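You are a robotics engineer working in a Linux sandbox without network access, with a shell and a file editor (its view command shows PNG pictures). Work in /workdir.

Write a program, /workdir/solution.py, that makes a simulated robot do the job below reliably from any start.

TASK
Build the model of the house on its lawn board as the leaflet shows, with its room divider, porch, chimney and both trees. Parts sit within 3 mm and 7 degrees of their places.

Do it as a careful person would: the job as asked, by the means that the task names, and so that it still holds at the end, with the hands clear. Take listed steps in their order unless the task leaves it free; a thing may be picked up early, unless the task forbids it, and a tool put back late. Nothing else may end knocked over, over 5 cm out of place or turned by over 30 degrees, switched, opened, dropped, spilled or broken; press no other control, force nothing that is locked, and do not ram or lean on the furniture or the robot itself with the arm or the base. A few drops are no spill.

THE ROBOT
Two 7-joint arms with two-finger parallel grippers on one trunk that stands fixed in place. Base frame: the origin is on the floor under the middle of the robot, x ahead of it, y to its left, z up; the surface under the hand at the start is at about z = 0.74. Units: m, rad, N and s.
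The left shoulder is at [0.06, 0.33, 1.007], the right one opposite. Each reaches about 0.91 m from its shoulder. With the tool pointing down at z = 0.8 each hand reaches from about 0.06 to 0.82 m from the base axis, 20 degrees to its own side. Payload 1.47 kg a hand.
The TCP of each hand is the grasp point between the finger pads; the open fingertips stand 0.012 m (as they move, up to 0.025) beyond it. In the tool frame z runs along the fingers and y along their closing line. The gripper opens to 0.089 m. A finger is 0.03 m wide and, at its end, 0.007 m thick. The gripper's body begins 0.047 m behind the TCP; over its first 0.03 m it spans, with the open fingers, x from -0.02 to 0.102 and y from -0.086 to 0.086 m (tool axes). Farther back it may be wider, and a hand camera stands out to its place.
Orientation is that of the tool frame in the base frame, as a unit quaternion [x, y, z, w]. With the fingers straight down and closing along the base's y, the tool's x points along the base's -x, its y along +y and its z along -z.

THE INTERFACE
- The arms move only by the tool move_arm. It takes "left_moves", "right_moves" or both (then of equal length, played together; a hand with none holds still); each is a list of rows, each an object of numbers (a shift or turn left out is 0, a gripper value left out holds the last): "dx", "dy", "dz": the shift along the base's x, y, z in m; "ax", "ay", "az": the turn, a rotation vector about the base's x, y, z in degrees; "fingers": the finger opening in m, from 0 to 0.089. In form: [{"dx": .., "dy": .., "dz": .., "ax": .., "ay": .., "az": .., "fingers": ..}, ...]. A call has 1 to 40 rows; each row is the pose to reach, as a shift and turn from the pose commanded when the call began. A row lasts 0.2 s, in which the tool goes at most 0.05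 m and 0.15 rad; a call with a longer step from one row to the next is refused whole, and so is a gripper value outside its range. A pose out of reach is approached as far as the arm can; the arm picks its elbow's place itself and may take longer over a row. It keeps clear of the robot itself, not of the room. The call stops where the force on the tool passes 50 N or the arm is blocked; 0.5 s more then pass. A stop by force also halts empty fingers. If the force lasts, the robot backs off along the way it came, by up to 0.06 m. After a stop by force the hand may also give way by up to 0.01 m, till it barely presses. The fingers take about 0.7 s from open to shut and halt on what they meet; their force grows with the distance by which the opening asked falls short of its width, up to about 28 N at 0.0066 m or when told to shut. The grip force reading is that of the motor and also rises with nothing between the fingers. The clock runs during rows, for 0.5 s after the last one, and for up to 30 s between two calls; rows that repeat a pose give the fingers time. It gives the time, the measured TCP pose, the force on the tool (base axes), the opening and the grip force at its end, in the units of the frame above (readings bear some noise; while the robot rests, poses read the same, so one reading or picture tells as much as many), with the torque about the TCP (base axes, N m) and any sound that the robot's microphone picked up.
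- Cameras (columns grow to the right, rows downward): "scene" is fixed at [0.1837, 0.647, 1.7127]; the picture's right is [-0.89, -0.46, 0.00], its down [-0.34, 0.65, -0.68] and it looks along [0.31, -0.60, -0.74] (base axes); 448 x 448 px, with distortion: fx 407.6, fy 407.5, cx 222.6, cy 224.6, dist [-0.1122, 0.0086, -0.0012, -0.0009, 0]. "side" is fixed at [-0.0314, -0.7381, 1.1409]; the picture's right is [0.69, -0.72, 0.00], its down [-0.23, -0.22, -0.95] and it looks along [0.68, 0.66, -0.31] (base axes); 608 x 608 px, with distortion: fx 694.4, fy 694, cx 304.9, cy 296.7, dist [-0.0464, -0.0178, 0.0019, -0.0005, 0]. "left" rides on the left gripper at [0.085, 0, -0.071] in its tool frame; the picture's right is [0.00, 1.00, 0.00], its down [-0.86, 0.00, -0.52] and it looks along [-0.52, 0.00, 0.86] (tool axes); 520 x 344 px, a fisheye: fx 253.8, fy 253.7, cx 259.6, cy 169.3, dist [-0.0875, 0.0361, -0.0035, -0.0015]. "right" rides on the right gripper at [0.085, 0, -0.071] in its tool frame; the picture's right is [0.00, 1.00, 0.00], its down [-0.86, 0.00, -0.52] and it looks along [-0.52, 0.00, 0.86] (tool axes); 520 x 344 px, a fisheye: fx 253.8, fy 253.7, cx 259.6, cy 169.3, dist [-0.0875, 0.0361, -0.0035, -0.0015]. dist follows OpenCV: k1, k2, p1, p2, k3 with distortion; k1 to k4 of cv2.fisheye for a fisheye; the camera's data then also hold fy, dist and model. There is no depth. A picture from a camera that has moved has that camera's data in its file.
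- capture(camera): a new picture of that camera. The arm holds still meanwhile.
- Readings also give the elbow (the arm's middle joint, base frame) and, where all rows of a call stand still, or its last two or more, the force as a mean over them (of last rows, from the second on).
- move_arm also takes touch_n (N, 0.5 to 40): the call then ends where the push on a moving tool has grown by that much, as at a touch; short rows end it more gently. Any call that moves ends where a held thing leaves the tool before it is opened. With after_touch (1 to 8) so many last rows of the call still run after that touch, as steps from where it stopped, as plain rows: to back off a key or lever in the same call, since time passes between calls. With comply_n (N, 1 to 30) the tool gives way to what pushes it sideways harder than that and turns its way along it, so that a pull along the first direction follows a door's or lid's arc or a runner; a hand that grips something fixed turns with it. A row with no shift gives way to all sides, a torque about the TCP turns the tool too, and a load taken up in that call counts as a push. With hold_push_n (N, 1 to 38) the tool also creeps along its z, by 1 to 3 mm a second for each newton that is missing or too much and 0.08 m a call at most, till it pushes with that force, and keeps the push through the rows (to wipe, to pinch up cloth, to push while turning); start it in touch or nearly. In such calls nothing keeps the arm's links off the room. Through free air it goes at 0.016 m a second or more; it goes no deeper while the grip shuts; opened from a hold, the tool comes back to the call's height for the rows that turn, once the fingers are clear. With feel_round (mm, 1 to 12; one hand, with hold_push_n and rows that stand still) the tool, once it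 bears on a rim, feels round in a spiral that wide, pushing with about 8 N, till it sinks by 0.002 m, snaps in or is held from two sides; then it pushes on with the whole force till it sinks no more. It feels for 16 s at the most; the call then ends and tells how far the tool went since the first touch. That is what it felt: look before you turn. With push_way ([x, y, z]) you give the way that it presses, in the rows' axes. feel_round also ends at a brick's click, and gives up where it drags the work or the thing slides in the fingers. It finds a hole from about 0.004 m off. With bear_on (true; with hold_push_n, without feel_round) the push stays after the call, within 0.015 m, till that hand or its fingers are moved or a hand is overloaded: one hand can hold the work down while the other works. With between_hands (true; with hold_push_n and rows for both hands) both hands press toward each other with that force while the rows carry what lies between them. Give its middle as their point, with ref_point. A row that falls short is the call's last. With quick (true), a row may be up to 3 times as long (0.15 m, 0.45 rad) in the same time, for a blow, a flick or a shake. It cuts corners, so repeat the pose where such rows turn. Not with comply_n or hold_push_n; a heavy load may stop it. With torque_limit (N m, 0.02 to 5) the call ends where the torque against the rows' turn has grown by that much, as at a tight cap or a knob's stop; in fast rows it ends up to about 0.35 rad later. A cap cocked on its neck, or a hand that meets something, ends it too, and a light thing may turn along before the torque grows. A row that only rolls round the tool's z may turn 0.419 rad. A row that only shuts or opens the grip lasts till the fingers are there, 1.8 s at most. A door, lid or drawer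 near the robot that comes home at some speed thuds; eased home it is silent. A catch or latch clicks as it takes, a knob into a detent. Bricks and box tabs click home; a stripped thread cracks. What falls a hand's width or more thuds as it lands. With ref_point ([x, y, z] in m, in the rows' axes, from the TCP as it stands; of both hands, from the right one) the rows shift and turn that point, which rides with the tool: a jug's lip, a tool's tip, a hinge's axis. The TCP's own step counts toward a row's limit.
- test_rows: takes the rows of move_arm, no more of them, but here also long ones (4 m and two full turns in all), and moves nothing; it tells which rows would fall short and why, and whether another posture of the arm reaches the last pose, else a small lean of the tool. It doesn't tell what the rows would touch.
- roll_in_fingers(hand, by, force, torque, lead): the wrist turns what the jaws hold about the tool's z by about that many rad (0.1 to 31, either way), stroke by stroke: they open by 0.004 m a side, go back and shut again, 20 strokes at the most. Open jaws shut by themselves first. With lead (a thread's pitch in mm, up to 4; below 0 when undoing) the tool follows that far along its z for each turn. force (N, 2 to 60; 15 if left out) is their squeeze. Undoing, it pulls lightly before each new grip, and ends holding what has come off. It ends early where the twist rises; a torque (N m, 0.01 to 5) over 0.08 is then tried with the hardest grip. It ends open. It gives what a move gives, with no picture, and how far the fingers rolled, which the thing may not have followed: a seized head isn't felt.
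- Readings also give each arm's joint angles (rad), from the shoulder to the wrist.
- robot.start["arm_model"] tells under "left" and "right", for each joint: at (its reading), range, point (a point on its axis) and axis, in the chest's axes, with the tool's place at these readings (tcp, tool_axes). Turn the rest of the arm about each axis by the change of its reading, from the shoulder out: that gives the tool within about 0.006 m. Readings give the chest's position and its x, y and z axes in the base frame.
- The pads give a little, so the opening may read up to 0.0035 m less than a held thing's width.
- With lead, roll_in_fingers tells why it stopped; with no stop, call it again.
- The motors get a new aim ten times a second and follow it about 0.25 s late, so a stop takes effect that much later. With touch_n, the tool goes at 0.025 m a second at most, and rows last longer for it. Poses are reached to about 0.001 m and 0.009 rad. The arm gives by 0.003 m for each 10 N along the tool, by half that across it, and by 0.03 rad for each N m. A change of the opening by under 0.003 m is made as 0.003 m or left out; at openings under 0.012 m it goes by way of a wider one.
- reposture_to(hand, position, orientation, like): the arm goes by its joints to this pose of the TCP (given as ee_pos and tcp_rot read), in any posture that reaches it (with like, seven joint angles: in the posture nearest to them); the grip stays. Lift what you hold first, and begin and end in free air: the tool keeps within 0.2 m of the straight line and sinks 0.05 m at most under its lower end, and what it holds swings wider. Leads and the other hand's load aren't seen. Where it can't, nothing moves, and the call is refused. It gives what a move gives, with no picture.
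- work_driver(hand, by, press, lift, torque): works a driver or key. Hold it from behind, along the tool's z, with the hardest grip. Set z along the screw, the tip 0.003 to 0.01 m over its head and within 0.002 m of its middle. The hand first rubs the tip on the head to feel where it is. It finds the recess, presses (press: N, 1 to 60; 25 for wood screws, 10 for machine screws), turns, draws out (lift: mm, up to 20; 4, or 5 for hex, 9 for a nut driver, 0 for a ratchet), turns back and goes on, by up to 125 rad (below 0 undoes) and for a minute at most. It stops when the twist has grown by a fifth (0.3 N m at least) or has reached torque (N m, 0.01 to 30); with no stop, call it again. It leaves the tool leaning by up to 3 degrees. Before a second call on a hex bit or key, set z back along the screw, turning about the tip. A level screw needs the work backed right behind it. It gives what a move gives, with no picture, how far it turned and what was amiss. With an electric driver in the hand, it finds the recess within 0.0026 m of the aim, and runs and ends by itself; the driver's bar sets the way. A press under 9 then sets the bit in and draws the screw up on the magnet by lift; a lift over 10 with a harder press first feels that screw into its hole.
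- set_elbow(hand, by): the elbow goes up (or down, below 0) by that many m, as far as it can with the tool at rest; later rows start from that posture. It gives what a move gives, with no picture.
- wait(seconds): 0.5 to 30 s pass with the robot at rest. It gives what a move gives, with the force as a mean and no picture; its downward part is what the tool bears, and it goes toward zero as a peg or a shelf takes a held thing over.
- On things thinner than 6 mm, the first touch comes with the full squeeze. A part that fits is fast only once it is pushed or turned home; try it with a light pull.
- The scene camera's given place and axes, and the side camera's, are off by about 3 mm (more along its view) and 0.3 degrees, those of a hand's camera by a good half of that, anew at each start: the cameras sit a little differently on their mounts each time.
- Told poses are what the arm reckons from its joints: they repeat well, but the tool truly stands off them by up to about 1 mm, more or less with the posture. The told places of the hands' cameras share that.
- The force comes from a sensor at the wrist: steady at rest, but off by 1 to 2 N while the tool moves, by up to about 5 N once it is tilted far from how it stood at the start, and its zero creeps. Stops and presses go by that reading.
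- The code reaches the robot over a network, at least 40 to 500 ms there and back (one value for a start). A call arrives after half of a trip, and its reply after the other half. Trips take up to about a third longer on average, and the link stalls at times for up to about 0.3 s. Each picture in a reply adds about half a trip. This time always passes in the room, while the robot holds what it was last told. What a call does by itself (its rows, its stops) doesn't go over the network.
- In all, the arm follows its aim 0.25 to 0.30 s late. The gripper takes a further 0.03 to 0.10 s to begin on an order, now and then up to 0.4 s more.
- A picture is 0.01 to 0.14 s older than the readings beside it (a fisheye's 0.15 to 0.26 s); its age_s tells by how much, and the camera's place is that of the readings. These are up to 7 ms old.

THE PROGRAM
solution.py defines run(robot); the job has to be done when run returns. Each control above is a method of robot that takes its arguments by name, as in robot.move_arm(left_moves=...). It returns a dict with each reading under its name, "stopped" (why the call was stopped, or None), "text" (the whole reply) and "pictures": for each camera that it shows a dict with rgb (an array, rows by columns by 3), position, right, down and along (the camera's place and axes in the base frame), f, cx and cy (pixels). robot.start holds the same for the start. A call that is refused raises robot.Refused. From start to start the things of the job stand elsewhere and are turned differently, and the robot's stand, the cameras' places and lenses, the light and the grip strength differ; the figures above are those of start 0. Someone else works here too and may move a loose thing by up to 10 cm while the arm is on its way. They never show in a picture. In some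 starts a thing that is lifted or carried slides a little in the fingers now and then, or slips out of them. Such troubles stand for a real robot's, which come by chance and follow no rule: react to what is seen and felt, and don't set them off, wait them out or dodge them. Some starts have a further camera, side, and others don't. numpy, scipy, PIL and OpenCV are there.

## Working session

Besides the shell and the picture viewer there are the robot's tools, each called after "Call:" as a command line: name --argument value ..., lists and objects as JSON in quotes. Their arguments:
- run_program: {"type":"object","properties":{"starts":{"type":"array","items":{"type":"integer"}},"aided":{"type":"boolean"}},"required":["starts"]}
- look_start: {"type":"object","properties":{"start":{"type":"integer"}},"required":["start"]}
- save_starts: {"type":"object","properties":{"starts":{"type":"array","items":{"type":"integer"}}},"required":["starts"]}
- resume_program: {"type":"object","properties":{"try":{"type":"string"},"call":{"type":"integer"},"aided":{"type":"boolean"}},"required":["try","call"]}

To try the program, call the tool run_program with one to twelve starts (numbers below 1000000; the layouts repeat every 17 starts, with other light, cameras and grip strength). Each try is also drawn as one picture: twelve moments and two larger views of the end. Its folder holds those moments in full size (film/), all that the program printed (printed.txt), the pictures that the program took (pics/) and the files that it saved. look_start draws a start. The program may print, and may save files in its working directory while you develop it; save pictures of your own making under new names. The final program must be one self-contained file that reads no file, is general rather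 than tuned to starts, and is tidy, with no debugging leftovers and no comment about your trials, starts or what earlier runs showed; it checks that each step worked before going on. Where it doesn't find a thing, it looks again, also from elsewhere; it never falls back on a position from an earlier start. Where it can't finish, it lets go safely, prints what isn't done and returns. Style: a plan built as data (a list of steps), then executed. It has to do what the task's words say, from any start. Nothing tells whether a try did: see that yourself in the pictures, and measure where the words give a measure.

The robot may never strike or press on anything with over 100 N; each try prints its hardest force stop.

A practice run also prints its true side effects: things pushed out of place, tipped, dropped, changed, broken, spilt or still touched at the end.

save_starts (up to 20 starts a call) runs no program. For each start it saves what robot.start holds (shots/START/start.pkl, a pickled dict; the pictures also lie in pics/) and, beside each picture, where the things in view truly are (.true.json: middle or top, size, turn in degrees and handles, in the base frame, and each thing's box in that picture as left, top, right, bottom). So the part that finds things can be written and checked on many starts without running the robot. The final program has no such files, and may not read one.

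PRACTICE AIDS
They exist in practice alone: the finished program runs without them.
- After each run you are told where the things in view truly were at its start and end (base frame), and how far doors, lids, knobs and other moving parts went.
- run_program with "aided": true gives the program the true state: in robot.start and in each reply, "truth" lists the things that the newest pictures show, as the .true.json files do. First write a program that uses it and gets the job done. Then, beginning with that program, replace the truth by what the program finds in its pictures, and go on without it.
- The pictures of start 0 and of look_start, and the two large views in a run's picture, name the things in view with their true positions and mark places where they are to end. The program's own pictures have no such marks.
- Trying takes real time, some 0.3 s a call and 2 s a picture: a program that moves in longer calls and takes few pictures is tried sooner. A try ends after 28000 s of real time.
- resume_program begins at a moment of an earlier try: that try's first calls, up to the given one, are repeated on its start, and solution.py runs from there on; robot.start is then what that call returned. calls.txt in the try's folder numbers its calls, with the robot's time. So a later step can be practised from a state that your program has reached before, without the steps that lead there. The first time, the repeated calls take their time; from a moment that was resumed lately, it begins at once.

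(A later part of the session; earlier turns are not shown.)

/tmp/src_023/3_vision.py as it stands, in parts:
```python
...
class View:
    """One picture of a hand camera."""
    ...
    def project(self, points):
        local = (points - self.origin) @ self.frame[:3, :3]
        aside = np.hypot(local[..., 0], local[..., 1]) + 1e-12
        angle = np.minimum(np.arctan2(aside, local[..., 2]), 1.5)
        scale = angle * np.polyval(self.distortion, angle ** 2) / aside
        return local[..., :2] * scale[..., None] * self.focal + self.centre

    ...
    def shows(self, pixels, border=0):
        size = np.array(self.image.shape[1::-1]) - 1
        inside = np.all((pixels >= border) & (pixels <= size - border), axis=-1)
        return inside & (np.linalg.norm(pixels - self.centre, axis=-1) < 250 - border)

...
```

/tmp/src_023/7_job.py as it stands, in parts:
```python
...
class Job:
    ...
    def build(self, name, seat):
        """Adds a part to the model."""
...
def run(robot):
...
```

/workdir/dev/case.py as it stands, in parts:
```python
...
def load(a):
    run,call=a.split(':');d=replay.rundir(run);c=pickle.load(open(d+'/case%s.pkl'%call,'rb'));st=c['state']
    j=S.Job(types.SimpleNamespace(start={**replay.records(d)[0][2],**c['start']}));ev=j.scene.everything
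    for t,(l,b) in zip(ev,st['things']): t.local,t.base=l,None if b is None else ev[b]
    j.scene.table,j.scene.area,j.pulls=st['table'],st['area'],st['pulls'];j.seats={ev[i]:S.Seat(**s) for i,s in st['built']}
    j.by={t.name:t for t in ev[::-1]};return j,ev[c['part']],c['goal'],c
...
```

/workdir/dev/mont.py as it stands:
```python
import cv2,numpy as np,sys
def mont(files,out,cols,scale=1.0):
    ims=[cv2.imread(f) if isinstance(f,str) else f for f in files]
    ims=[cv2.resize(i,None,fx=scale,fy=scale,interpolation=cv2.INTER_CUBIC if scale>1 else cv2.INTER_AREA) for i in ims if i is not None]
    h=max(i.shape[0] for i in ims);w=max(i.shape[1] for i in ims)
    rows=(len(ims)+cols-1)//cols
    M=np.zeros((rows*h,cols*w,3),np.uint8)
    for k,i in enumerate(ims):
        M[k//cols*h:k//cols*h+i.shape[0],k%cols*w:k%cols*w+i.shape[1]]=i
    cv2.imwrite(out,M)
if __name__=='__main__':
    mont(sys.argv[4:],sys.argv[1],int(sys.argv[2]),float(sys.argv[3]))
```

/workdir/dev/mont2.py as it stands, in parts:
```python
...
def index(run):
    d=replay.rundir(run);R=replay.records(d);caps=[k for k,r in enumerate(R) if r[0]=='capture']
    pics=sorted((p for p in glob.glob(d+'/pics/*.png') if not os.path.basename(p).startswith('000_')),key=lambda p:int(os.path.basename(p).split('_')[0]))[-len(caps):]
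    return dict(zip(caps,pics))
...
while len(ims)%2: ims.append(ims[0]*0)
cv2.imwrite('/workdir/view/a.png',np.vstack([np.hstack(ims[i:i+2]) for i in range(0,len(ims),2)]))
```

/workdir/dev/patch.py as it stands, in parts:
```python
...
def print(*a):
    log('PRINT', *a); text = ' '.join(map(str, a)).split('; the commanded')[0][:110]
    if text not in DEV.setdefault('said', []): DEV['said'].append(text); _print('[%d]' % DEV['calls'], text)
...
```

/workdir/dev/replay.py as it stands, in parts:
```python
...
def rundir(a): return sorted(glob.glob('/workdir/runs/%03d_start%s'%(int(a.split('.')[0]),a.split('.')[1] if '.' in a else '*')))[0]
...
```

Call:
run_program --starts '[138,139,140,141,142,143,144,145,146,147,148,149]'

```text
start 138: the program ran to its end; ended at 1069 s after 640 calls; force stops 0; side effects: none; picture: runs/023_start138/film.png
truly, at the start (base frame, m): room divider middle [0.629, 0.394, 0.784], turned -120.0 degrees; doorway wall middle [0.667, 0.372, 0.788], turned -120.0 degrees; window wall middle [0.705, 0.35, 0.788], turned -120.0 degrees; gable wall middle [0.743, 0.328, 0.806], turned -120.0 degrees; gable wall middle [0.781, 0.306, 0.806], turned -120.0 degrees; model door middle [0.544, -0.145, 0.777], turned -89.0 degrees; porch column middle [0.544, -0.201, 0.782], turned -89.0 degrees; porch column middle [0.545, -0.257, 0.782], turned -89.0 degrees; model fir middle [0.521, -0.03, 0.765], turned 173.0 degrees; model maple middle [0.515, -0.39, 0.772], turned 32.0 degrees; model chimney middle [0.601, -0.257, 0.818], turned -89.0 degrees; porch canopy middle [0.52, -0.038, 0.745], turned -116.0 degrees; model roof middle [0.739, -0.332, 0.771], turned -100.0 degrees; small parts holder middle [0.572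, -0.201, 0.749], turned -89.0 degrees; lawn board middle [0.68, 0.05, 0.75], turned -90.0 degrees
truly, at the end (base frame, m): room divider middle [0.689, 0.085, 0.786], turned 180.0 degrees; doorway wall middle [0.638, 0.05, 0.79], turned -90.0 degrees; window wall middle [0.74, 0.05, 0.79], turned 90.0 degrees; gable wall middle [0.689, -0.031, 0.808], turned -180.0 degrees; gable wall middle [0.689, 0.131, 0.808], turned 180.0 degrees; model door middle [0.638, 0.05, 0.779], turned -90.0 degrees; porch column middle [0.61, 0.078, 0.784], turned -90.0 degrees; porch column middle [0.61, 0.023, 0.784], turned -60.0 degrees; model fir middle [0.609, 0.172, 0.795], turned 9.0 degrees; model maple middle [0.609, -0.072, 0.784], turned 61.0 degrees; model chimney middle [0.716, 0.0, 0.82], turned -90.0 degrees; porch canopy middle [0.611, 0.05, 0.813], turned -90.0 degrees; model roof middle [0.689, 0.05, 0.847], turned -90.0 degrees
fir: stopped in row 1 (left hand): the held thing left the tool
The house is built.

start 139: the program ran to its end; ended at 1038 s after 608 calls; force stops 0; side effects: none; picture: runs/023_start139/film.png
truly, at the start (base frame, m): room divider middle [0.659, 0.25, 0.784], turned -86.0 degrees; doorway wall middle [0.703, 0.253, 0.788], turned -86.0 degrees; window wall middle [0.747, 0.256, 0.788], turned -86.0 degrees; gable wall middle [0.791, 0.259, 0.806], turned -86.0 degrees; gable wall middle [0.835, 0.261, 0.806], turned -86.0 degrees; model door middle [0.476, -0.264, 0.777], turned -95.0 degrees; porch column middle [0.471, -0.32, 0.782], turned -95.0 degrees; porch column middle [0.466, -0.376, 0.782], turned -95.0 degrees; model fir middle [0.464, 0.025, 0.755], turned 6.0 degrees; model maple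 middle [0.48, -0.081, 0.782], turned -83.0 degrees; model chimney middle [0.522, -0.381, 0.818], turned -95.0 degrees; porch canopy middle [0.47, -0.107, 0.745], turned -97.0 degrees; model roof middle [0.657, -0.404, 0.771], turned -97.0 degrees; lawn board middle [0.63, -0.05, 0.75], turned -90.0 degrees; small parts holder middle [0.499, -0.322, 0.749], turned -95.0 degrees; wall holder middle [0.747, 0.256, 0.749], turned -86.0 degrees
truly, at the end (base frame, m): room divider middle [0.655, -0.015, 0.786], turned -180.0 degrees; doorway wall middle [0.604, -0.05, 0.79], turned -90.0 degrees; window wall middle [0.706, -0.05, 0.79], turned -90.0 degrees; gable wall middle [0.655, -0.131, 0.808], turned 180.0 degrees; gable wall middle [0.655, 0.031, 0.808], turned 0.0 degrees; model door middle [0.604, -0.05, 0.779], turned -90.0 degrees; porch column middle [0.576, -0.022, 0.784], turned -91.0 degrees; porch column middle [0.576, -0.078, 0.784], turned -45.0 degrees; model fir middle [0.575, 0.072, 0.795], turned 67.0 degrees; model maple middle [0.575, -0.172, 0.784], turned -104.0 degrees; model chimney middle [0.683, -0.1, 0.82], turned -90.0 degrees; porch canopy middle [0.577, -0.05, 0.813], turned -90.0 degrees; model roof middle [0.655, -0.05, 0.847], turned -90.0 degrees; small parts holder middle [0.499, -0.322, 0.749], turned -95.0 degrees
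canopy: it has moved
The house is built.

start 140: the program ran to its end; ended at 1021 s after 628 calls; force stops 0; side effects: none; picture: runs/023_start140/film.png
truly, at the start (base frame, m): room divider middle [0.688, 0.281, 0.784], turned -86.0 degrees; doorway wall middle [0.732, 0.284, 0.788], turned -86.0 degrees; window wall middle [0.776, 0.287, 0.788], turned -86.0 degrees; gable wall middle [0.82, 0.29, 0.806], turned -86.0 degrees; gable wall middle [0.864, 0.293, 0.806], turned -86.0 degrees; model door middle [0.532, -0.214, 0.777], turned -90.0 degrees; porch column middle [0.532, -0.27, 0.782], turned -90.0 degrees; porch column middle [0.532, -0.326, 0.782], turned -90.0 degrees; model fir middle [0.556, 0.039, 0.755], turned 8.0 degrees; model maple middle [0.468, -0.327, 0.772], turned 37.0 degrees; model chimney middle [0.588, -0.326, 0.818], turned -90.0 degrees; porch canopy middle [0.517, 0.139, 0.745], turned 68.0 degrees; model roof middle [0.73, -0.299, 0.771], turned -93.0 degrees; small parts holder middle [0.56, -0.27, 0.749], turned -90.0 degrees
truly, at the end (base frame, m): room divider middle [0.685, 0.037, 0.786], turned -179.0 degrees; doorway wall middle [0.635, 0.001, 0.79], turned -90.0 degrees; window wall middle [0.737, 0.002, 0.79], turned -90.0 degrees; gable wall middle [0.686, -0.079, 0.808], turned -180.0 degrees; gable wall middle [0.686, 0.083, 0.808], turned 0.0 degrees; model door middle [0.635, 0.001, 0.779], turned -90.0 degrees; porch column middle [0.607, 0.029, 0.784], turned -90.0 degrees; porch column middle [0.607, -0.027, 0.784], turned -45.0 degrees; model fir middle [0.605, 0.123, 0.795], turned 32.0 degrees; model maple middle [0.606, -0.121, 0.784], turned 50.0 degrees; model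 chimney middle [0.714, -0.048, 0.82], turned -90.0 degrees; porch canopy middle [0.608, 0.0, 0.813], turned 90.0 degrees; model roof middle [0.686, 0.001, 0.847], turned -90.0 degrees; small parts holder middle [0.56, -0.27, 0.749], turned -90.0 degrees
The house is built.

start 141: the program ran to its end; ended at 1022 s after 577 calls; force stops 0; side effects: none; picture: runs/023_start141/film.png
truly, at the start (base frame, m): room divider middle [0.694, 0.403, 0.784], turned -124.0 degrees; doorway wall middle [0.731, 0.378, 0.788], turned -124.0 degrees; window wall middle [0.767, 0.354, 0.788], turned -124.0 degrees; gable wall middle [0.804, 0.329, 0.806], turned -124.0 degrees; gable wall middle [0.84, 0.304, 0.806], turned -124.0 degrees; model door middle [0.524, -0.155, 0.777], turned -91.0 degrees; porch column middle [0.522, -0.211, 0.782], turned -91.0 degrees; porch column middle [0.521, -0.267, 0.782], turned -91.0 degrees; model fir middle [0.553, -0.375, 0.755], turned -23.0 degrees; model maple middle [0.53, 0.061, 0.772], turned 138.0 degrees; model chimney middle [0.577, -0.268, 0.818], turned -91.0 degrees; porch canopy middle [0.522, -0.064, 0.745], turned 111.0 degrees; model roof middle [0.728, -0.295, 0.771], turned -116.0 degrees; small parts holder middle [0.55, -0.211, 0.749], turned -91.0 degrees; lawn board middle [0.68, 0.05, 0.75], turned -90.0 degrees
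truly, at the end (base frame, m): room divider middle [0.69, 0.085, 0.786], turned -180.0 degrees; doorway wall middle [0.639, 0.05, 0.79], turned -90.0 degrees; window wall middle [0.741, 0.051, 0.79], turned 90.0 degrees; gable wall middle [0.691, -0.031, 0.808], turned -180.0 degrees; gable wall middle [0.69, 0.131, 0.808], turned -180.0 degrees; model door middle [0.639, 0.05, 0.779], turned -90.0 degrees; porch column middle [0.611, 0.078, 0.784], turned -90.0 degrees; porch column middle [0.612, 0.022, 0.784], turned -60.0 degrees; model fir middle [0.609, 0.172, 0.795], turned 86.0 degrees; model maple middle [0.611, -0.072, 0.784], turned 118.0 degrees; model chimney middle [0.719, 0.001, 0.82], turned -90.0 degrees; porch canopy middle [0.612, 0.05, 0.813], turned 90.0 degrees; model roof middle [0.69, 0.051, 0.847], turned -90.0 degrees
The house is built.

start 142: the program ran to its end; ended at 1074 s after 576 calls; force stops 0; side effects: none; picture: runs/023_start142/film.png
truly, at the start (base frame, m): room divider middle [0.485, 0.236, 0.784], turned -91.0 degrees; doorway wall middle [0.529, 0.235, 0.788], turned -91.0 degrees; window wall middle [0.573, 0.234, 0.788], turned -91.0 degrees; gable wall middle [0.617, 0.233, 0.806], turned -91.0 degrees; gable wall middle [0.661, 0.232, 0.806], turned -91.0 degrees; model door middle [0.454, -0.279, 0.777], turned -91.0 degrees; porch column middle [0.453, -0.335, 0.782], turned -91.0 degrees; porch column middle [0.451, -0.391, 0.782], turned -91.0 degrees; model fir middle [0.428, -0.043, 0.755], turned -114.0 degrees; model maple middle [0.548, -0.488, 0.772], turned -69.0 degrees; model chimney middle [0.507, -0.392, 0.818], turned -91.0 degrees; porch canopy middle [0.472,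 0.035, 0.745], turned 23.0 degrees; model roof middle [0.676, -0.332, 0.771], turned -166.0 degrees; small parts holder middle [0.481, -0.335, 0.749], turned -91.0 degrees; lawn board middle [0.63, -0.05, 0.75], turned -90.0 degrees; wall holder middle [0.573, 0.234, 0.749], turned -91.0 degrees
truly, at the end (base frame, m): room divider middle [0.656, -0.015, 0.786], turned 180.0 degrees; doorway wall middle [0.604, -0.051, 0.79], turned -90.0 degrees; window wall middle [0.707, -0.05, 0.79], turned -90.0 degrees; gable wall middle [0.655, -0.131, 0.808], turned -180.0 degrees; gable wall middle [0.656, 0.031, 0.808], turned -180.0 degrees; model door middle [0.605, -0.05, 0.779], turned -90.0 degrees; porch column middle [0.577, -0.023, 0.784], turned -91.0 degrees; porch column middle [0.577, -0.079, 0.784], turned -45.0 degrees; model fir middle [0.576, 0.072, 0.795], turned -4.0 degrees; model maple middle [0.576, -0.172, 0.784], turned -40.0 degrees; model chimney middle [0.683, -0.1, 0.82], turned -90.0 degrees; porch canopy middle [0.577, -0.051, 0.813], turned 90.0 degrees; model roof middle [0.656, -0.049, 0.847], turned -90.0 degrees; small parts holder middle [0.481, -0.335, 0.749], turned -91.0 degrees
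canopy: it did not stay in its place
The house is built.

start 143: the program ran to its end; ended at 1025 s after 614 calls; force stops 0; side effects: none; picture: runs/023_start143/film.png
truly, at the start (base frame, m): room divider middle [0.582, 0.362, 0.784], turned -104.0 degrees; doorway wall middle [0.624, 0.351, 0.788], turned -104.0 degrees; window wall middle [0.667, 0.34, 0.788], turned -104.0 degrees; gable wall middle [0.709, 0.329, 0.806], turned -104.0 degrees; gable wall middle [0.752, 0.318, 0.806], turned -104.0 degrees; model door middle [0.481, -0.174, 0.777], turned -91.0 degrees; porch column middle [0.48, -0.23, 0.782], turned -91.0 degrees; porch column middle [0.479, -0.286, 0.782], turned -91.0 degrees; model fir middle [0.474, -0.351, 0.758], turned -169.0 degrees; model maple middle [0.781, -0.104, 0.772], turned -101.0 degrees; model chimney middle [0.535, -0.287, 0.818], turned -91.0 degrees; porch canopy middle [0.472, 0.071, 0.745], turned 103.0 degrees; model roof middle [0.676, -0.307, 0.771], turned -70.0 degrees; small parts holder middle [0.508, -0.231, 0.749], turned -91.0 degrees; lawn board middle [0.63, 0.05, 0.75], turned -90.0 degrees
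truly, at the end (base frame, m): room divider middle [0.656, 0.085, 0.786], turned 180.0 degrees; doorway wall middle [0.604, 0.05, 0.79], turned -90.0 degrees; window wall middle [0.707, 0.05, 0.79], turned -90.0 degrees; gable wall middle [0.656, -0.031, 0.808], turned 180.0 degrees; gable wall middle [0.655, 0.131, 0.808], turned 180.0 degrees; model door middle [0.605, 0.049, 0.779], turned -90.0 degrees; porch column middle [0.577, 0.078, 0.784], turned -89.0 degrees; porch column middle [0.577, 0.022, 0.784], turned -60.0 degrees; model fir middle [0.575, 0.172, 0.795], turned 63.0 degrees; model maple middle [0.576, -0.073, 0.784], turned -58.0 degrees; model chimney middle [0.683, -0.001, 0.82], turned -90.0 degrees; porch canopy middle [0.577, 0.049, 0.813], turned -90.0 degrees; model roof middle [0.655, 0.05, 0.847], turned -90.0 degrees; small parts holder middle [0.508, -0.231, 0.749], turned -91.0 degrees
The house is built.

start 144: the program ran to its end; ended at 1136 s after 569 calls; force stops 0; side effects: none; picture: runs/023_start144/film.png
truly, at the start (base frame, m): room divider middle [0.503, 0.373, 0.784], turned -97.0 degrees; doorway wall middle [0.547, 0.368, 0.788], turned -97.0 degrees; window wall middle [0.59, 0.363, 0.788], turned -97.0 degrees; gable wall middle [0.634, 0.358, 0.806], turned -97.0 degrees; gable wall middle [0.678, 0.353, 0.806], turned -97.0 degrees; model door middle [0.422, -0.154, 0.777], turned -87.0 degrees; porch column middle [0.425, -0.21, 0.782], turned -87.0 degrees; porch column middle [0.428, -0.265, 0.782], turned -87.0 degrees; model fir middle [0.384, 0.068, 0.755], turned 165.0 degrees; model maple middle [0.481, -0.207, 0.782], turned -87.0 degrees; model chimney middle [0.484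, -0.263, 0.818], turned -87.0 degrees; porch canopy middle [0.428, -0.05, 0.745], turned -98.0 degrees; model roof middle [0.621, -0.23, 0.771], turned -85.0 degrees; small parts holder middle [0.453, -0.208, 0.749], turned -87.0 degrees; wall holder middle [0.59, 0.363, 0.749], turned -97.0 degrees; lawn board middle [0.58, 0.05, 0.75], turned -90.0 degrees
truly, at the end (base frame, m): room divider middle [0.606, 0.085, 0.786], turned 180.0 degrees; doorway wall middle [0.555, 0.05, 0.79], turned -90.0 degrees; window wall middle [0.656, 0.05, 0.79], turned -90.0 degrees; gable wall middle [0.606, -0.031, 0.808], turned 180.0 degrees; gable wall middle [0.606, 0.131, 0.808], turned 180.0 degrees; model door middle [0.554, 0.05, 0.779], turned -90.0 degrees; porch column middle [0.527, 0.078, 0.784], turned -89.0 degrees; porch column middle [0.527, 0.022, 0.784], turned -60.0 degrees; model fir middle [0.525, 0.172, 0.795], turned 95.0 degrees; model maple middle [0.525, -0.072, 0.784], turned -75.0 degrees; model chimney middle [0.633, 0.0, 0.82], turned -90.0 degrees; porch canopy middle [0.527, 0.05, 0.813], turned -90.0 degrees; model roof middle [0.606, 0.051, 0.847], turned -90.0 degrees; wall holder middle [0.59, 0.363, 0.749], turned -97.0 degrees; small parts holder middle [0.453, -0.208, 0.749], turned -87.0 degrees
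The house is built.

start 145: the program ran to its end; ended at 2098 s after 1298 calls; force stops 0; side effects: none; picture: runs/023_start145/film.png
truly, at the start (base frame, m): room divider middle [0.673, 0.219, 0.784], turned -86.0 degrees; doorway wall middle [0.717, 0.222, 0.788], turned -86.0 degrees; window wall middle [0.761, 0.225, 0.788], turned -86.0 degrees; gable wall middle [0.805, 0.229, 0.806], turned -86.0 degrees; gable wall middle [0.849, 0.232, 0.806], turned -86.0 degrees; model door middle [0.509, -0.249, 0.777], turned -89.0 degrees; porch column middle [0.51, -0.305, 0.782], turned -89.0 degrees; porch column middle [0.511, -0.361, 0.782], turned -89.0 degrees; model fir middle [0.505, -0.153, 0.765], turned -171.0 degrees; model maple middle [0.52, -0.451, 0.772], turned 141.0 degrees; model chimney middle [0.567, -0.36, 0.818], turned -89.0 degrees; porch canopy middle [0.514, -0.14, 0.745], turned -110.0 degrees; model roof middle [0.701, -0.357, 0.771], turned 88.0 degrees; small parts holder middle [0.538, -0.304, 0.749], turned -89.0 degrees; lawn board middle [0.68, -0.05, 0.75], turned -90.0 degrees
truly, at the end (base frame, m): room divider middle [0.691, -0.017, 0.786], turned 180.0 degrees; doorway wall middle [0.639, -0.051, 0.79], turned -90.0 degrees; window wall middle [0.741, -0.052, 0.79], turned -90.0 degrees; gable wall middle [0.69, -0.133, 0.808], turned 0.0 degrees; gable wall middle [0.69, 0.029, 0.808], turned 0.0 degrees; model door middle [0.639, -0.051, 0.779], turned -90.0 degrees; porch column middle [0.612, -0.023, 0.784], turned -90.0 degrees; porch column middle [0.611, -0.079, 0.784], turned -46.0 degrees; model fir middle [0.61, 0.071, 0.795], turned 127.0 degrees; model maple middle [0.61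, -0.173, 0.784], turned -137.0 degrees; model chimney middle [0.717, -0.102, 0.82], turned -90.0 degrees; porch canopy middle [0.611, -0.052, 0.813], turned -91.0 degrees; model roof middle [0.69, -0.053, 0.847], turned -90.0 degrees; small parts holder middle [0.538, -0.304, 0.749], turned -89.0 degrees
roof: stopped in row 5 (right hand): the held thing left the tool
maple: it has moved
maple: it does not go home
maple: it can't be carried there
maple: it had to be put down
maple: it does not go home
maple: it can't be carried there
maple: it had to be put down
maple: it has moved
maple: it has moved
maple: it has moved
maple: it has moved
maple: it does not go home
maple: it does not go home
maple: it had to be put down
fir: stopped in row 17 (left hand): the held thing left the tool
The house is built.

start 146: the program ran to its end; ended at 1086 s after 550 calls; force stops 0; side effects: none; picture: runs/023_start146/film.png
truly, at the start (base frame, m): room divider middle [0.605, 0.295, 0.784], turned -123.0 degrees; doorway wall middle [0.641, 0.27, 0.788], turned -123.0 degrees; window wall middle [0.678, 0.246, 0.788], turned -123.0 degrees; gable wall middle [0.715, 0.222, 0.806], turned -123.0 degrees; gable wall middle [0.751, 0.198, 0.806], turned -123.0 degrees; model door middle [0.414, -0.276, 0.777], turned -95.0 degrees; porch column middle [0.409, -0.332, 0.782], turned -95.0 degrees; porch column middle [0.404, -0.388, 0.782], turned -95.0 degrees; model fir middle [0.438, 0.017, 0.755], turned 47.0 degrees; model maple middle [0.491, -0.493, 0.772], turned -89.0 degrees; model chimney middle [0.46, -0.393, 0.818], turned -95.0 degrees; porch canopy middle [0.406, -0.072, 0.745], turned -4.0 degrees; model roof middle [0.635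, -0.349, 0.771], turned 58.0 degrees; small parts holder middle [0.437, -0.335, 0.749], turned -95.0 degrees; lawn board middle [0.58, -0.05, 0.75], turned -90.0 degrees
truly, at the end (base frame, m): room divider middle [0.606, -0.016, 0.786], turned 180.0 degrees; doorway wall middle [0.555, -0.05, 0.79], turned -90.0 degrees; window wall middle [0.657, -0.05, 0.79], turned 90.0 degrees; gable wall middle [0.606, -0.131, 0.808], turned 180.0 degrees; gable wall middle [0.606, 0.031, 0.808], turned 180.0 degrees; model door middle [0.555, -0.05, 0.779], turned -90.0 degrees; porch column middle [0.527, -0.022, 0.784], turned -94.0 degrees; porch column middle [0.527, -0.078, 0.784], turned -48.0 degrees; model fir middle [0.525, 0.072, 0.795], turned 26.0 degrees; model maple middle [0.525, -0.173, 0.784], turned -48.0 degrees; model chimney middle [0.633, -0.1, 0.82], turned -90.0 degrees; porch canopy middle [0.527, -0.05, 0.813], turned -90.0 degrees; model roof middle [0.606, -0.049, 0.847], turned -90.0 degrees; small parts holder middle [0.437, -0.334, 0.749], turned -95.0 degrees
The house is built.

start 147: the program ran to its end; ended at 1052 s after 571 calls; force stops 0; side effects: none; picture: runs/023_start147/film.png
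truly, at the start (base frame, m): room divider middle [0.407, 0.376, 0.784], turned -90.0 degrees; doorway wall middle [0.451, 0.377, 0.788], turned -90.0 degrees; window wall middle [0.495, 0.377, 0.788], turned -90.0 degrees; gable wall middle [0.539, 0.377, 0.806], turned -90.0 degrees; gable wall middle [0.583, 0.377, 0.806], turned -90.0 degrees; model door middle [0.385, -0.148, 0.777], turned -95.0 degrees; porch column middle [0.381, -0.204, 0.782], turned -95.0 degrees; porch column middle [0.376, -0.26, 0.782], turned -95.0 degrees; model fir middle [0.368, 0.062, 0.755], turned 90.0 degrees; model maple middle [0.411, -0.361, 0.772], turned 59.0 degrees; model chimney middle [0.432, -0.264, 0.818], turned -95.0 degrees; porch canopy middle [0.358, -0.031, 0.745], turned -84.0 degrees; model roof middle [0.565, -0.231, 0.771], turned -101.0 degrees; small parts holder middle [0.408, -0.206, 0.749], turned -95.0 degrees; lawn board middle [0.53, 0.05, 0.75], turned -90.0 degrees; wall holder middle [0.495, 0.377, 0.749], turned -90.0 degrees
truly, at the end (base frame, m): room divider middle [0.556, 0.085, 0.786], turned 180.0 degrees; doorway wall middle [0.505, 0.05, 0.79], turned -90.0 degrees; window wall middle [0.607, 0.05, 0.79], turned -90.0 degrees; gable wall middle [0.556, -0.031, 0.808], turned 180.0 degrees; gable wall middle [0.556, 0.131, 0.808], turned 180.0 degrees; model door middle [0.505, 0.05, 0.779], turned -90.0 degrees; porch column middle [0.477, 0.078, 0.784], turned -91.0 degrees; porch column middle [0.477, 0.022, 0.784], turned -60.0 degrees; model fir middle [0.475, 0.171, 0.795], turned 114.0 degrees; model maple middle [0.475, -0.073, 0.784], turned 98.0 degrees; model chimney middle [0.584, 0.0, 0.82], turned -90.0 degrees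; porch canopy middle [0.477, 0.05, 0.813], turned -90.0 degrees; model roof middle [0.556, 0.05, 0.847], turned -90.0 degrees; wall holder middle [0.495, 0.377, 0.749], turned -90.0 degrees; small parts holder middle [0.409, -0.206, 0.749], turned -95.0 degrees
canopy: it has moved
canopy: it has moved
The house is built.

start 148: the program ran to its end; ended at 1426 s after 787 calls; force stops 0; side effects: none; picture: runs/023_start148/film.png
truly, at the start (base frame, m): room divider middle [0.609, 0.206, 0.784], turned -103.0 degrees; doorway wall middle [0.652, 0.196, 0.788], turned -103.0 degrees; window wall middle [0.695, 0.186, 0.788], turned -103.0 degrees; gable wall middle [0.738, 0.176, 0.806], turned -103.0 degrees; gable wall middle [0.781, 0.166, 0.806], turned -103.0 degrees; model door middle [0.465, -0.307, 0.777], turned -96.0 degrees; porch column middle [0.459, -0.363, 0.782], turned -96.0 degrees; porch column middle [0.453, -0.419, 0.782], turned -96.0 degrees; model fir middle [0.44, -0.472, 0.755], turned -142.0 degrees; model maple middle [0.77, -0.275, 0.772], turned 85.0 degrees; model chimney middle [0.509, -0.425, 0.818], turned -96.0 degrees; porch canopy middle [0.479, -0.15, 0.745], turned -88.0 degrees; model roof middle [0.666, -0.421, 0.771], turned -2.0 degrees; small parts holder middle [0.487, -0.366, 0.749], turned -96.0 degrees; lawn board middle [0.63, -0.1, 0.75], turned -90.0 degrees
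truly, at the end (base frame, m): room divider middle [0.655, -0.066, 0.786], turned -180.0 degrees; doorway wall middle [0.604, -0.1, 0.79], turned -90.0 degrees; window wall middle [0.706, -0.101, 0.79], turned -90.0 degrees; gable wall middle [0.655, -0.182, 0.808], turned 180.0 degrees; gable wall middle [0.655, -0.019, 0.808], turned 180.0 degrees; model door middle [0.604, -0.1, 0.779], turned -90.0 degrees; porch column middle [0.576, -0.073, 0.784], turned -91.0 degrees; porch column middle [0.576, -0.129, 0.784], turned -56.0 degrees; model fir middle [0.575, 0.022, 0.795], turned 20.0 degrees; model maple middle [0.575, -0.223, 0.784], turned 91.0 degrees; model chimney middle [0.683, -0.151, 0.82], turned -90.0 degrees; porch canopy middle [0.576, -0.1, 0.813], turned -91.0 degrees; model roof middle [0.655, -0.101, 0.847], turned -90.0 degrees; small parts holder middle [0.487, -0.366, 0.749], turned -97.0 degrees
column: it did not stay in its place
column: it is not where it was
column: it is not where it was
column: it is not where it was
The house is built.

start 149: the program ran to its end; ended at 1030 s after 568 calls; force stops 0; side effects: none; picture: runs/023_start149/film.png
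truly, at the start (base frame, m): room divider middle [0.556, 0.162, 0.784], turned -91.0 degrees; doorway wall middle [0.6, 0.161, 0.788], turned -91.0 degrees; window wall middle [0.644, 0.16, 0.788], turned -91.0 degrees; gable wall middle [0.688, 0.16, 0.806], turned -91.0 degrees; gable wall middle [0.731, 0.159, 0.806], turned -91.0 degrees; model door middle [0.493, -0.325, 0.777], turned -91.0 degrees; porch column middle [0.492, -0.381, 0.782], turned -91.0 degrees; porch column middle [0.49, -0.437, 0.782], turned -91.0 degrees; model fir middle [0.445, -0.252, 0.755], turned -97.0 degrees; model maple middle [0.498, -0.511, 0.772], turned 128.0 degrees; model chimney middle [0.546, -0.438, 0.818], turned -91.0 degrees; porch canopy middle [0.46, -0.017, 0.745], turned -99.0 degrees; model roof middle [0.678, -0.427, 0.771], turned -88.0 degrees; small parts holder middle [0.52, -0.382, 0.749], turned -91.0 degrees; lawn board middle [0.63, -0.1, 0.75], turned -90.0 degrees; wall holder middle [0.644, 0.16, 0.749], turned -91.0 degrees
truly, at the end (base frame, m): room divider middle [0.656, -0.065, 0.786], turned 180.0 degrees; doorway wall middle [0.605, -0.1, 0.79], turned -90.0 degrees; window wall middle [0.706, -0.1, 0.79], turned -90.0 degrees; gable wall middle [0.656, -0.181, 0.808], turned 0.0 degrees; gable wall middle [0.656, -0.019, 0.808], turned 0.0 degrees; model door middle [0.605, -0.1, 0.779], turned -90.0 degrees; porch column middle [0.577, -0.072, 0.784], turned -90.0 degrees; porch column middle [0.577, -0.128, 0.784], turned -45.0 degrees; model fir middle [0.576, 0.022, 0.795], turned 40.0 degrees; model maple middle [0.576, -0.222, 0.784], turned 156.0 degrees; model chimney middle [0.684, -0.15, 0.82], turned -90.0 degrees; porch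 canopy middle [0.577, -0.101, 0.813], turned -90.0 degrees; model roof middle [0.656, -0.1, 0.847], turned -90.0 degrees; small parts holder middle [0.52, -0.382, 0.749], turned -91.0 degrees
The house is built.
```

```bash
cd /workdir/runs/023_start145; ls | head -20; head -c 1500 calls.txt; echo; cat printed.txt | head -30; ls pics | wc -l; cat pics/$(ls pics | grep json | tail -1)
```

```text
calls.txt
film
film.png
pics
printed.txt
solution.py
1 2.8 s reposture_to
2 4.4 s reposture_to
3 5.4 s move_arm
4 5.5 s capture
5 7.5 s move_arm
6 7.5 s capture
7 9.7 s move_arm
8 9.7 s capture
9 11.5 s move_arm
10 11.6 s capture
11 16.4 s reposture_to
12 21.4 s reposture_to
13 22.3 s move_arm
14 22.4 s capture
15 24.4 s move_arm
16 24.4 s capture
17 27.2 s move_arm
18 27.3 s capture
19 29.9 s move_arm
20 29.9 s capture
21 64.7 s reposture_to
22 66.8 s reposture_to
23 66.8 s capture
24 69.5 s move_arm
25 69.5 s capture
26 70.4 s test_rows
27 71.4 s move_arm
28 73.6 s move_arm
29 74.8 s move_arm
30 77.5 s move_arm
31 80.5 s move_arm
32 80.5 s capture
33 81.8 s move_arm
34 83.0 s move_arm
35 84.6 s move_arm
36 84.7 s capture
37 87.2 s move_arm
38 88.2 s reposture_to
39 88.2 s capture
40 90.9 s move_arm
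41 90.9 s capture
42 91.7 s test_rows
43 92.7 s move_arm
44 94.8 s move_arm
45 96.0 s move_arm
46 97.6 s move_arm
47 101.6 s move_arm
48 101.7 s test_rows
49 105.3 s move_arm
50 105.3 s capture
51 105.4 s capture
52 108.2 s move_arm
53 109.2 s move_arm
54 110.2 s move_arm
55 111.2 s move_arm
56 112.8 s move_arm
57 112.8 s capture
58 112.9 s capture
59 116.0 s move_arm
60 117.0 s move_arm
61 118.0 s move_arm
62 119.0 s move_arm
63 121.3 s move_arm
64 123.5 s move_arm
65 123.6 s capture
66 123.6 s capture
67 127.1 s move_arm
68 128.7 s move_arm
69 129.5 s move_arm
70 129.6 s capture
71 129.6 s capture
72 132.1 s move_arm
73 134.5 s reposture_to
74 135.5 s move_arm
75 139.8 s reposture_to
76 139.9 s capture
77 142.4 s move_arm
78 142.
roof: stopped in row 5 (right hand): the held thing left the tool
maple: it has moved
maple: it does not go home
maple: it can't be carried there
maple: it had to be put down
maple: it does not go home
maple: it can't be carried there
maple: it had to be put down
maple: it has moved
maple: it has moved
maple: it has moved
maple: it has moved
maple: it does not go home
maple: it does not go home
maple: it had to be put down
fir: stopped in row 17 (left hand): the held thing left the tool
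The house is built.
840
{"position": [0.5497, 0.2644, 1.0009], "right": [0.9397, 0.342, -0.0013], "down": [0.1927, -0.5264, 0.8282], "along": [0.2825, -0.7785, -0.5606], "f": 253.8, "cx": 259.6, "cy": 169.3, "fy": 253.7, "dist": [-0.0875, 0.0361, -0.0035, -0.0015], "model": "fisheye", "age_s": 0.216}
```

View /workdir/runs/023_start145/film.png

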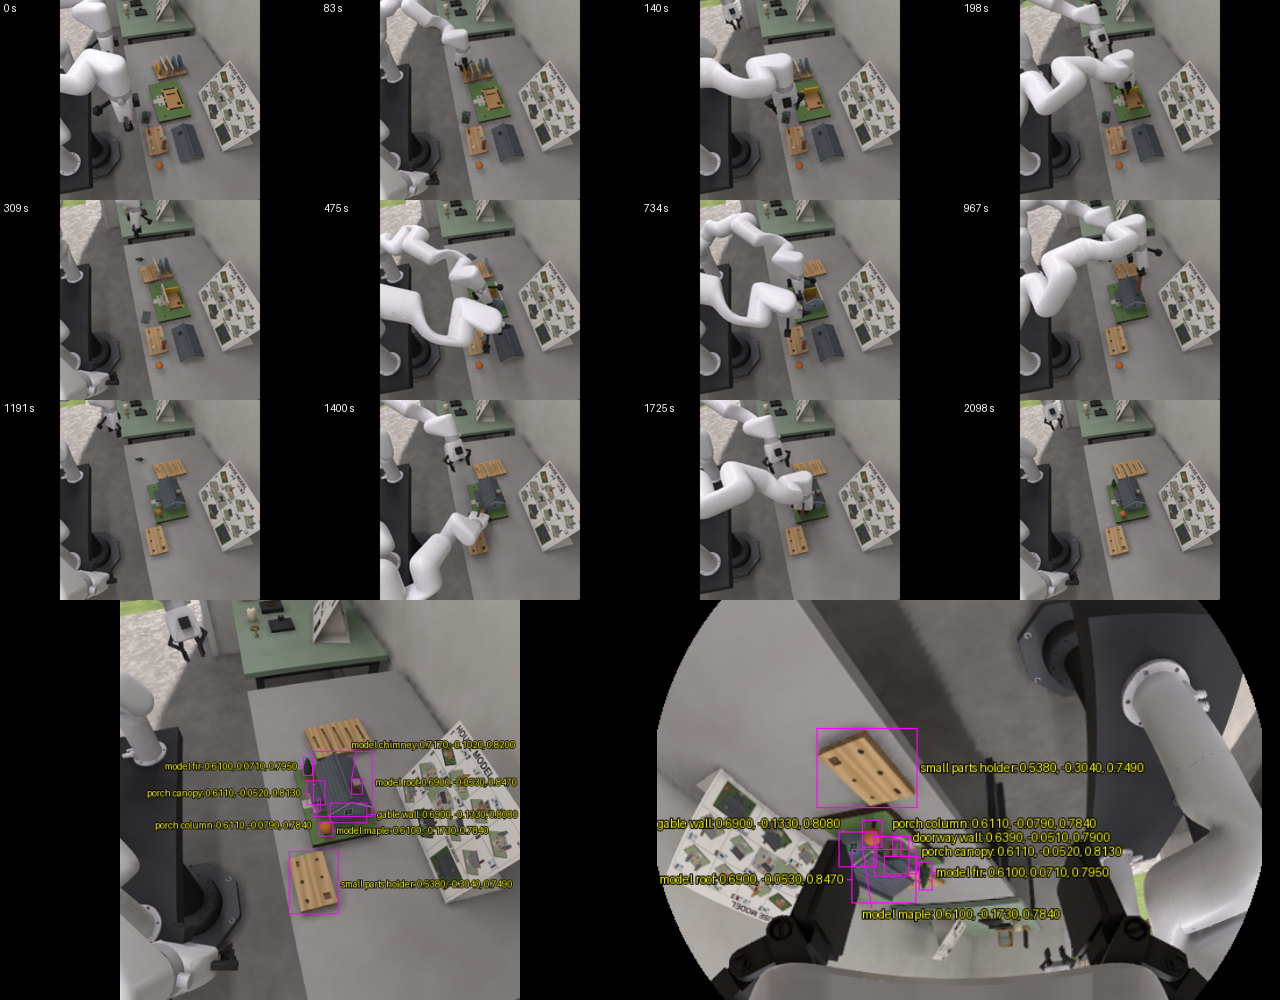

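```bash
cd /workdir/dev; export OMP_NUM_THREADS=1 OPENBLAS_NUM_THREADS=1; cat > cl.py <<'EOF'
# cl.py run.start t0 t1 x y z radius [side] [every]: crops round a point from the pictures of a clean run
import sys,glob,os,json,cv2,numpy as np,build,replay
from mont import mont
S=build.load(3)
def captures(run):
    d=replay.rundir(run);L=[l.split() for l in open(d+'/calls.txt')];caps=[(int(l[0]),float(l[1])) for l in L if l[3]=='capture']
    pics=sorted((p for p in glob.glob(d+'/pics/*.png') if not os.path.basename(p).startswith('000_')),key=lambda p:int(os.path.basename(p).split('_')[0]))[-len(caps):]
    return [(c,t,p) for (c,t),p in zip(caps,pics)]
def view(p,S=S):
    pic=json.load(open(p[:-3]+'json'));pic['rgb']=cv2.imread(p)[...,::-1];return S.View(pic,np.eye(4))
if __name__=='__main__':
    a=sys.argv;t0,t1=map(float,a[2:4]);c=np.array(list(map(float,a[4:7])));rad=float(a[7]);side=a[8] if len(a)>8 else '';ims=[];size=150
    for call,t,p in captures(a[1]):
        if t0<=t<=t1 and side in os.path.basename(p):
            v=view(p);px=v.project(c);d=np.linalg.norm(c-v.origin)
            if not v.shows(px) or d>float(os.environ.get('D',0.33)): continue
            r=int(rad*254/d);im=cv2.getRectSubPix(np.clip(255*(v.image[...,::-1]/255)**.7,0,255).astype(np.uint8),(2*r,2*r),tuple(map(float,px)))
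            im=cv2.resize(im,(size,size),interpolation=cv2.INTER_CUBIC)[::-1,::-1].copy();cv2.putText(im,'%d%s %.0f'%(call,os.path.basename(p).split('_')[1][0],t),(3,12),0,.4,(0,0,255),1);ims.append(im)
    ims=ims[::int(a[9]) if len(a)>9 else 1];print(len(ims));mont(ims[:60],'/workdir/view/a.png',10)
EOF
python3 cl.py 23.145 1020 1420 0.61 -0.173 0.79 0.05
```

```text
40
```

View /workdir/view/a.png

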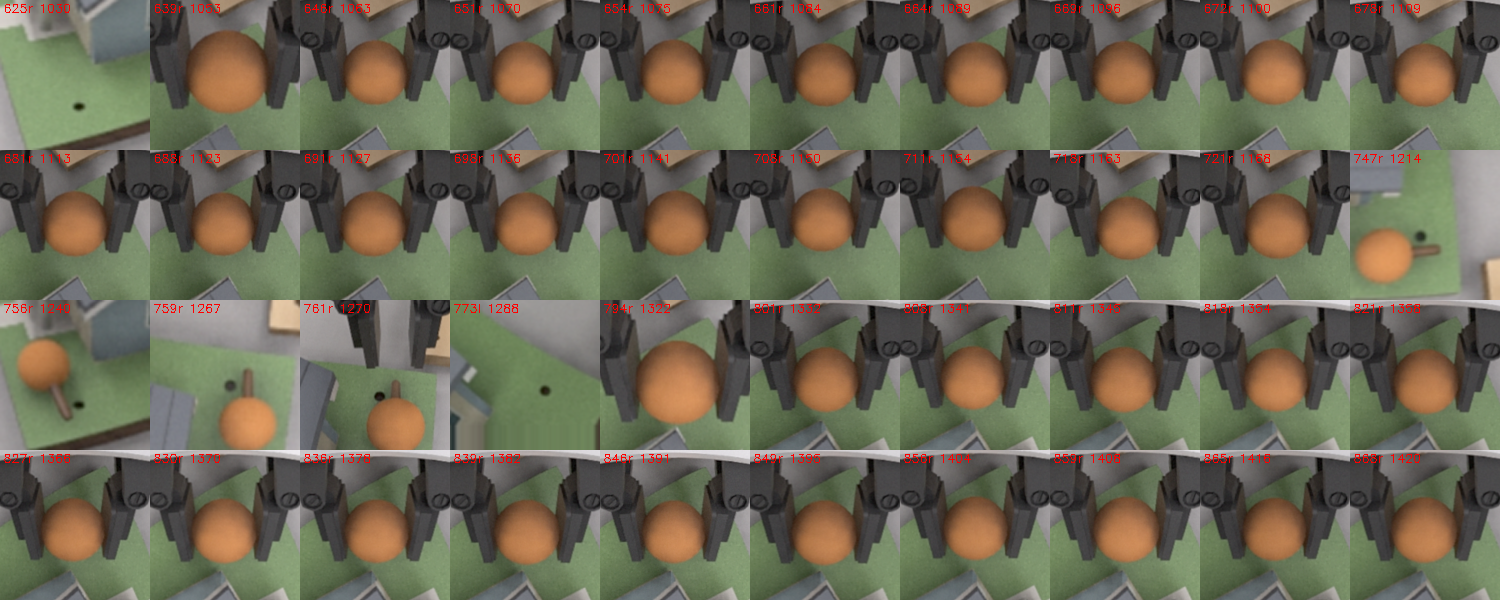

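```bash
cd /workdir/dev; export OMP_NUM_THREADS=1 OPENBLAS_NUM_THREADS=1; python3 - <<'EOF'
import cl,os,json,numpy as np
for call,t,p in cl.captures('23.145'):
    if 1000<t<1110 or 1265<t<1340 or 1500<t<2000:
        j=json.load(open(p[:-3]+'json'));print('%d%s:%.0f(%.2f,%.2f,%.2f)'%(call,os.path.basename(p).split('_')[1][0],t,*j['position']),end=' ')
EOF
D=0.6 python3 cl.py 23.145 1030 2000 0.61 -0.173 0.79 0.05 left 2
```

```text
613r:1009(0.47,-0.52,1.07) 615r:1012(0.46,-0.52,0.91) 621l:1023(0.55,0.26,1.00) 625r:1030(0.55,-0.37,1.00) 628r:1037(0.69,-0.38,1.02) 630r:1040(0.70,-0.38,0.83) 639r:1053(0.62,-0.16,0.96) 640l:1053(0.50,0.15,1.00) 646r:1063(0.61,-0.17,0.93) 647l:1063(0.50,0.15,1.00) 651r:1070(0.62,-0.17,0.92) 652l:1070(0.50,0.15,1.00) 654r:1075(0.62,-0.17,0.93) 655l:1075(0.50,0.15,1.00) 661r:1084(0.62,-0.17,0.92) 662l:1084(0.50,0.15,1.00) 664r:1089(0.62,-0.16,0.93) 665l:1089(0.50,0.15,1.00) 669r:1096(0.62,-0.17,0.92) 670l:1096(0.50,0.15,1.00) 672r:1100(0.62,-0.17,0.93) 673l:1100(0.50,0.15,1.00) 678r:1109(0.62,-0.17,0.92) 679l:1109(0.50,0.15,1.00) 759r:1267(0.59,-0.10,1.07) 761r:1270(0.59,-0.10,0.90) 772r:1288(0.67,-0.45,0.87) 773l:1288(0.47,-0.14,1.00) 778r:1296(0.67,-0.45,0.88) 783r:1305(0.71,-0.44,1.04) 785r:1308(0.74,-0.45,0.85) 794r:1322(0.60,-0.18,0.97) 795l:1323(0.50,0.15,1.00) 801r:1332(0.60,-0.19,0.92) 802l:1332(0.50,0.15,1.00) 913r:1500(0.55,-0.37,1.00) 917r:1509(0.65,-0.13,1.08) 920l:1514(0.55,0.26,1.00) 924r:1520(0.55,-0.37,1.00) 927r:1524(0.64,-0.29,1.05) 930l:1530(0.55,0.27,1.00) 934r:1536(0.55,-0.37,1.00) 937r:1543(0.65,-0.15,1.09) 940l:1548(0.55,0.26,1.00) 944r:1553(0.55,-0.37,1.00) 947r:1560(0.65,-0.20,1.10) 950l:1566(0.55,0.26,1.00) 954r:1571(0.55,-0.37,1.00) 957r:1575(0.59,-0.26,1.07) 959r:1578(0.59,-0.26,0.93) 968r:1589(0.59,-0.26,0.89) 969l:1589(0.49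,0.14,1.00) 972r:1594(0.59,-0.25,0.90) 973l:1594(0.49,0.14,1.00) 977r:1601(0.59,-0.25,0.89) 978l:1602(0.49,0.14,1.00) 980r:1606(0.59,-0.25,0.90) 981l:1606(0.49,0.14,1.00) 984r:1612(0.59,-0.25,0.89) 985l:1612(0.49,0.14,1.00) 987r:1616(0.59,-0.25,0.90) 988l:1616(0.49,0.14,1.00) 994r:1625(0.59,-0.26,0.89) 995l:1625(0.49,0.14,1.00) 997r:1630(0.59,-0.26,0.90) 998l:1630(0.49,0.14,1.00) 1004r:1639(0.59,-0.25,0.89) 1005l:1639(0.49,0.14,1.00) 1007r:1643(0.59,-0.25,0.90) 1008l:1643(0.49,0.14,1.00) 1014r:1652(0.59,-0.25,0.89) 1015l:1652(0.49,0.14,1.00) 1017r:1656(0.59,-0.25,0.90) 1018l:1656(0.49,0.14,1.00) 1021r:1662(0.58,-0.25,0.89) 1022l:1662(0.49,0.14,1.00) 1024r:1666(0.58,-0.25,0.90) 1025l:1666(0.49,0.14,1.00) 1031r:1675(0.58,-0.26,0.89) 1032l:1675(0.49,0.14,1.00) 1034r:1679(0.58,-0.26,0.90) 1035l:1679(0.49,0.14,1.00) 1042r:1690(0.59,-0.25,0.89) 1043l:1690(0.49,0.14,1.00) 1046r:1695(0.59,-0.26,0.89) 1047l:1695(0.49,0.14,1.00) 1053r:1703(0.59,-0.26,0.94) 1054l:1703(0.49,0.14,1.00) 1060r:1713(0.59,-0.26,0.89) 1061l:1713(0.49,0.14,1.00) 1065r:1721(0.59,-0.25,0.89) 1066l:1721(0.49,0.14,1.00) 1068r:1725(0.59,-0.25,0.90) 1069l:1725(0.49,0.14,1.00) 1076r:1737(0.59,-0.26,0.89) 1077l:1737(0.49,0.14,1.00) 1079r:1741(0.59,-0.26,0.89) 1080l:1741(0.49,0.14,1.00) 1087r:1752(0.59,-0.26,0.89) 1088l:1752(0.49,0.14,1.00) 1090r:1757(0.59,-0.26,0.89) 1091l:1757(0.49,0.14,1.00) 1098r:1768(0.59,-0.25,0.89) 1099l:1768(0.49,0.14,1.00) 1102r:1773(0.59,-0.26,0.90) 1103l:1773(0.49,0.14,1.00) 1108r:1782(0.59,-0.26,0.89) 1109l:1783(0.49,0.14,1.00) 1112r:1788(0.59,-0.26,0.90) 1113l:1788(0.49,0.14,1.00) 1120r:1800(0.59,-0.26,0.89) 1121l:1800(0.49,0.14,1.00) 1123r:1804(0.59,-0.26,0.89) 1124l:1804(0.49,0.14,1.00) 1131r:1816(0.59,-0.26,0.89) 1132l:1816(0.49,0.14,1.00) 1134r:1820(0.59,-0.26,0.90) 1135l:1820(0.49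,0.14,1.00) 1139r:1828(0.59,-0.25,0.89) 1140l:1828(0.49,0.14,1.00) 1142r:1832(0.59,-0.25,0.90) 1143l:1832(0.49,0.14,1.00) 1152r:1851(0.59,-0.41,0.90) 1153l:1852(0.41,-0.14,1.00) 1158r:1860(0.59,-0.41,0.91) 1163l:1870(0.55,0.27,1.00) 1167r:1875(0.55,-0.37,1.00) 1170r:1879(0.53,-0.48,1.10) 1172r:1882(0.53,-0.48,0.91) 1181r:1896(0.61,-0.29,0.87) 1182l:1896(0.49,0.15,1.00) 1188r:1906(0.61,-0.29,0.82) 1189l:1906(0.49,0.15,1.00) 1195r:1917(0.61,-0.29,0.81) 1196l:1917(0.49,0.15,1.00) 1199r:1924(0.61,-0.32,0.84) 1200l:1924(0.49,0.15,1.00) 1205l:1936(0.53,0.41,1.11) 1207l:1939(0.53,0.41,0.90) 1219l:1957(0.35,0.34,1.09) 1221l:1959(0.54,0.32,1.09) 1223l:1961(0.54,0.10,1.09) 1225l:1963(0.33,0.10,1.09) 1229r:1974(0.35,-0.34,1.09) 1231r:1977(0.54,-0.33,1.09) 1233r:1979(0.53,-0.10,1.09) 1235r:1982(0.34,-0.10,1.09) 1238l:1997(0.55,0.27,1.00) 46
```

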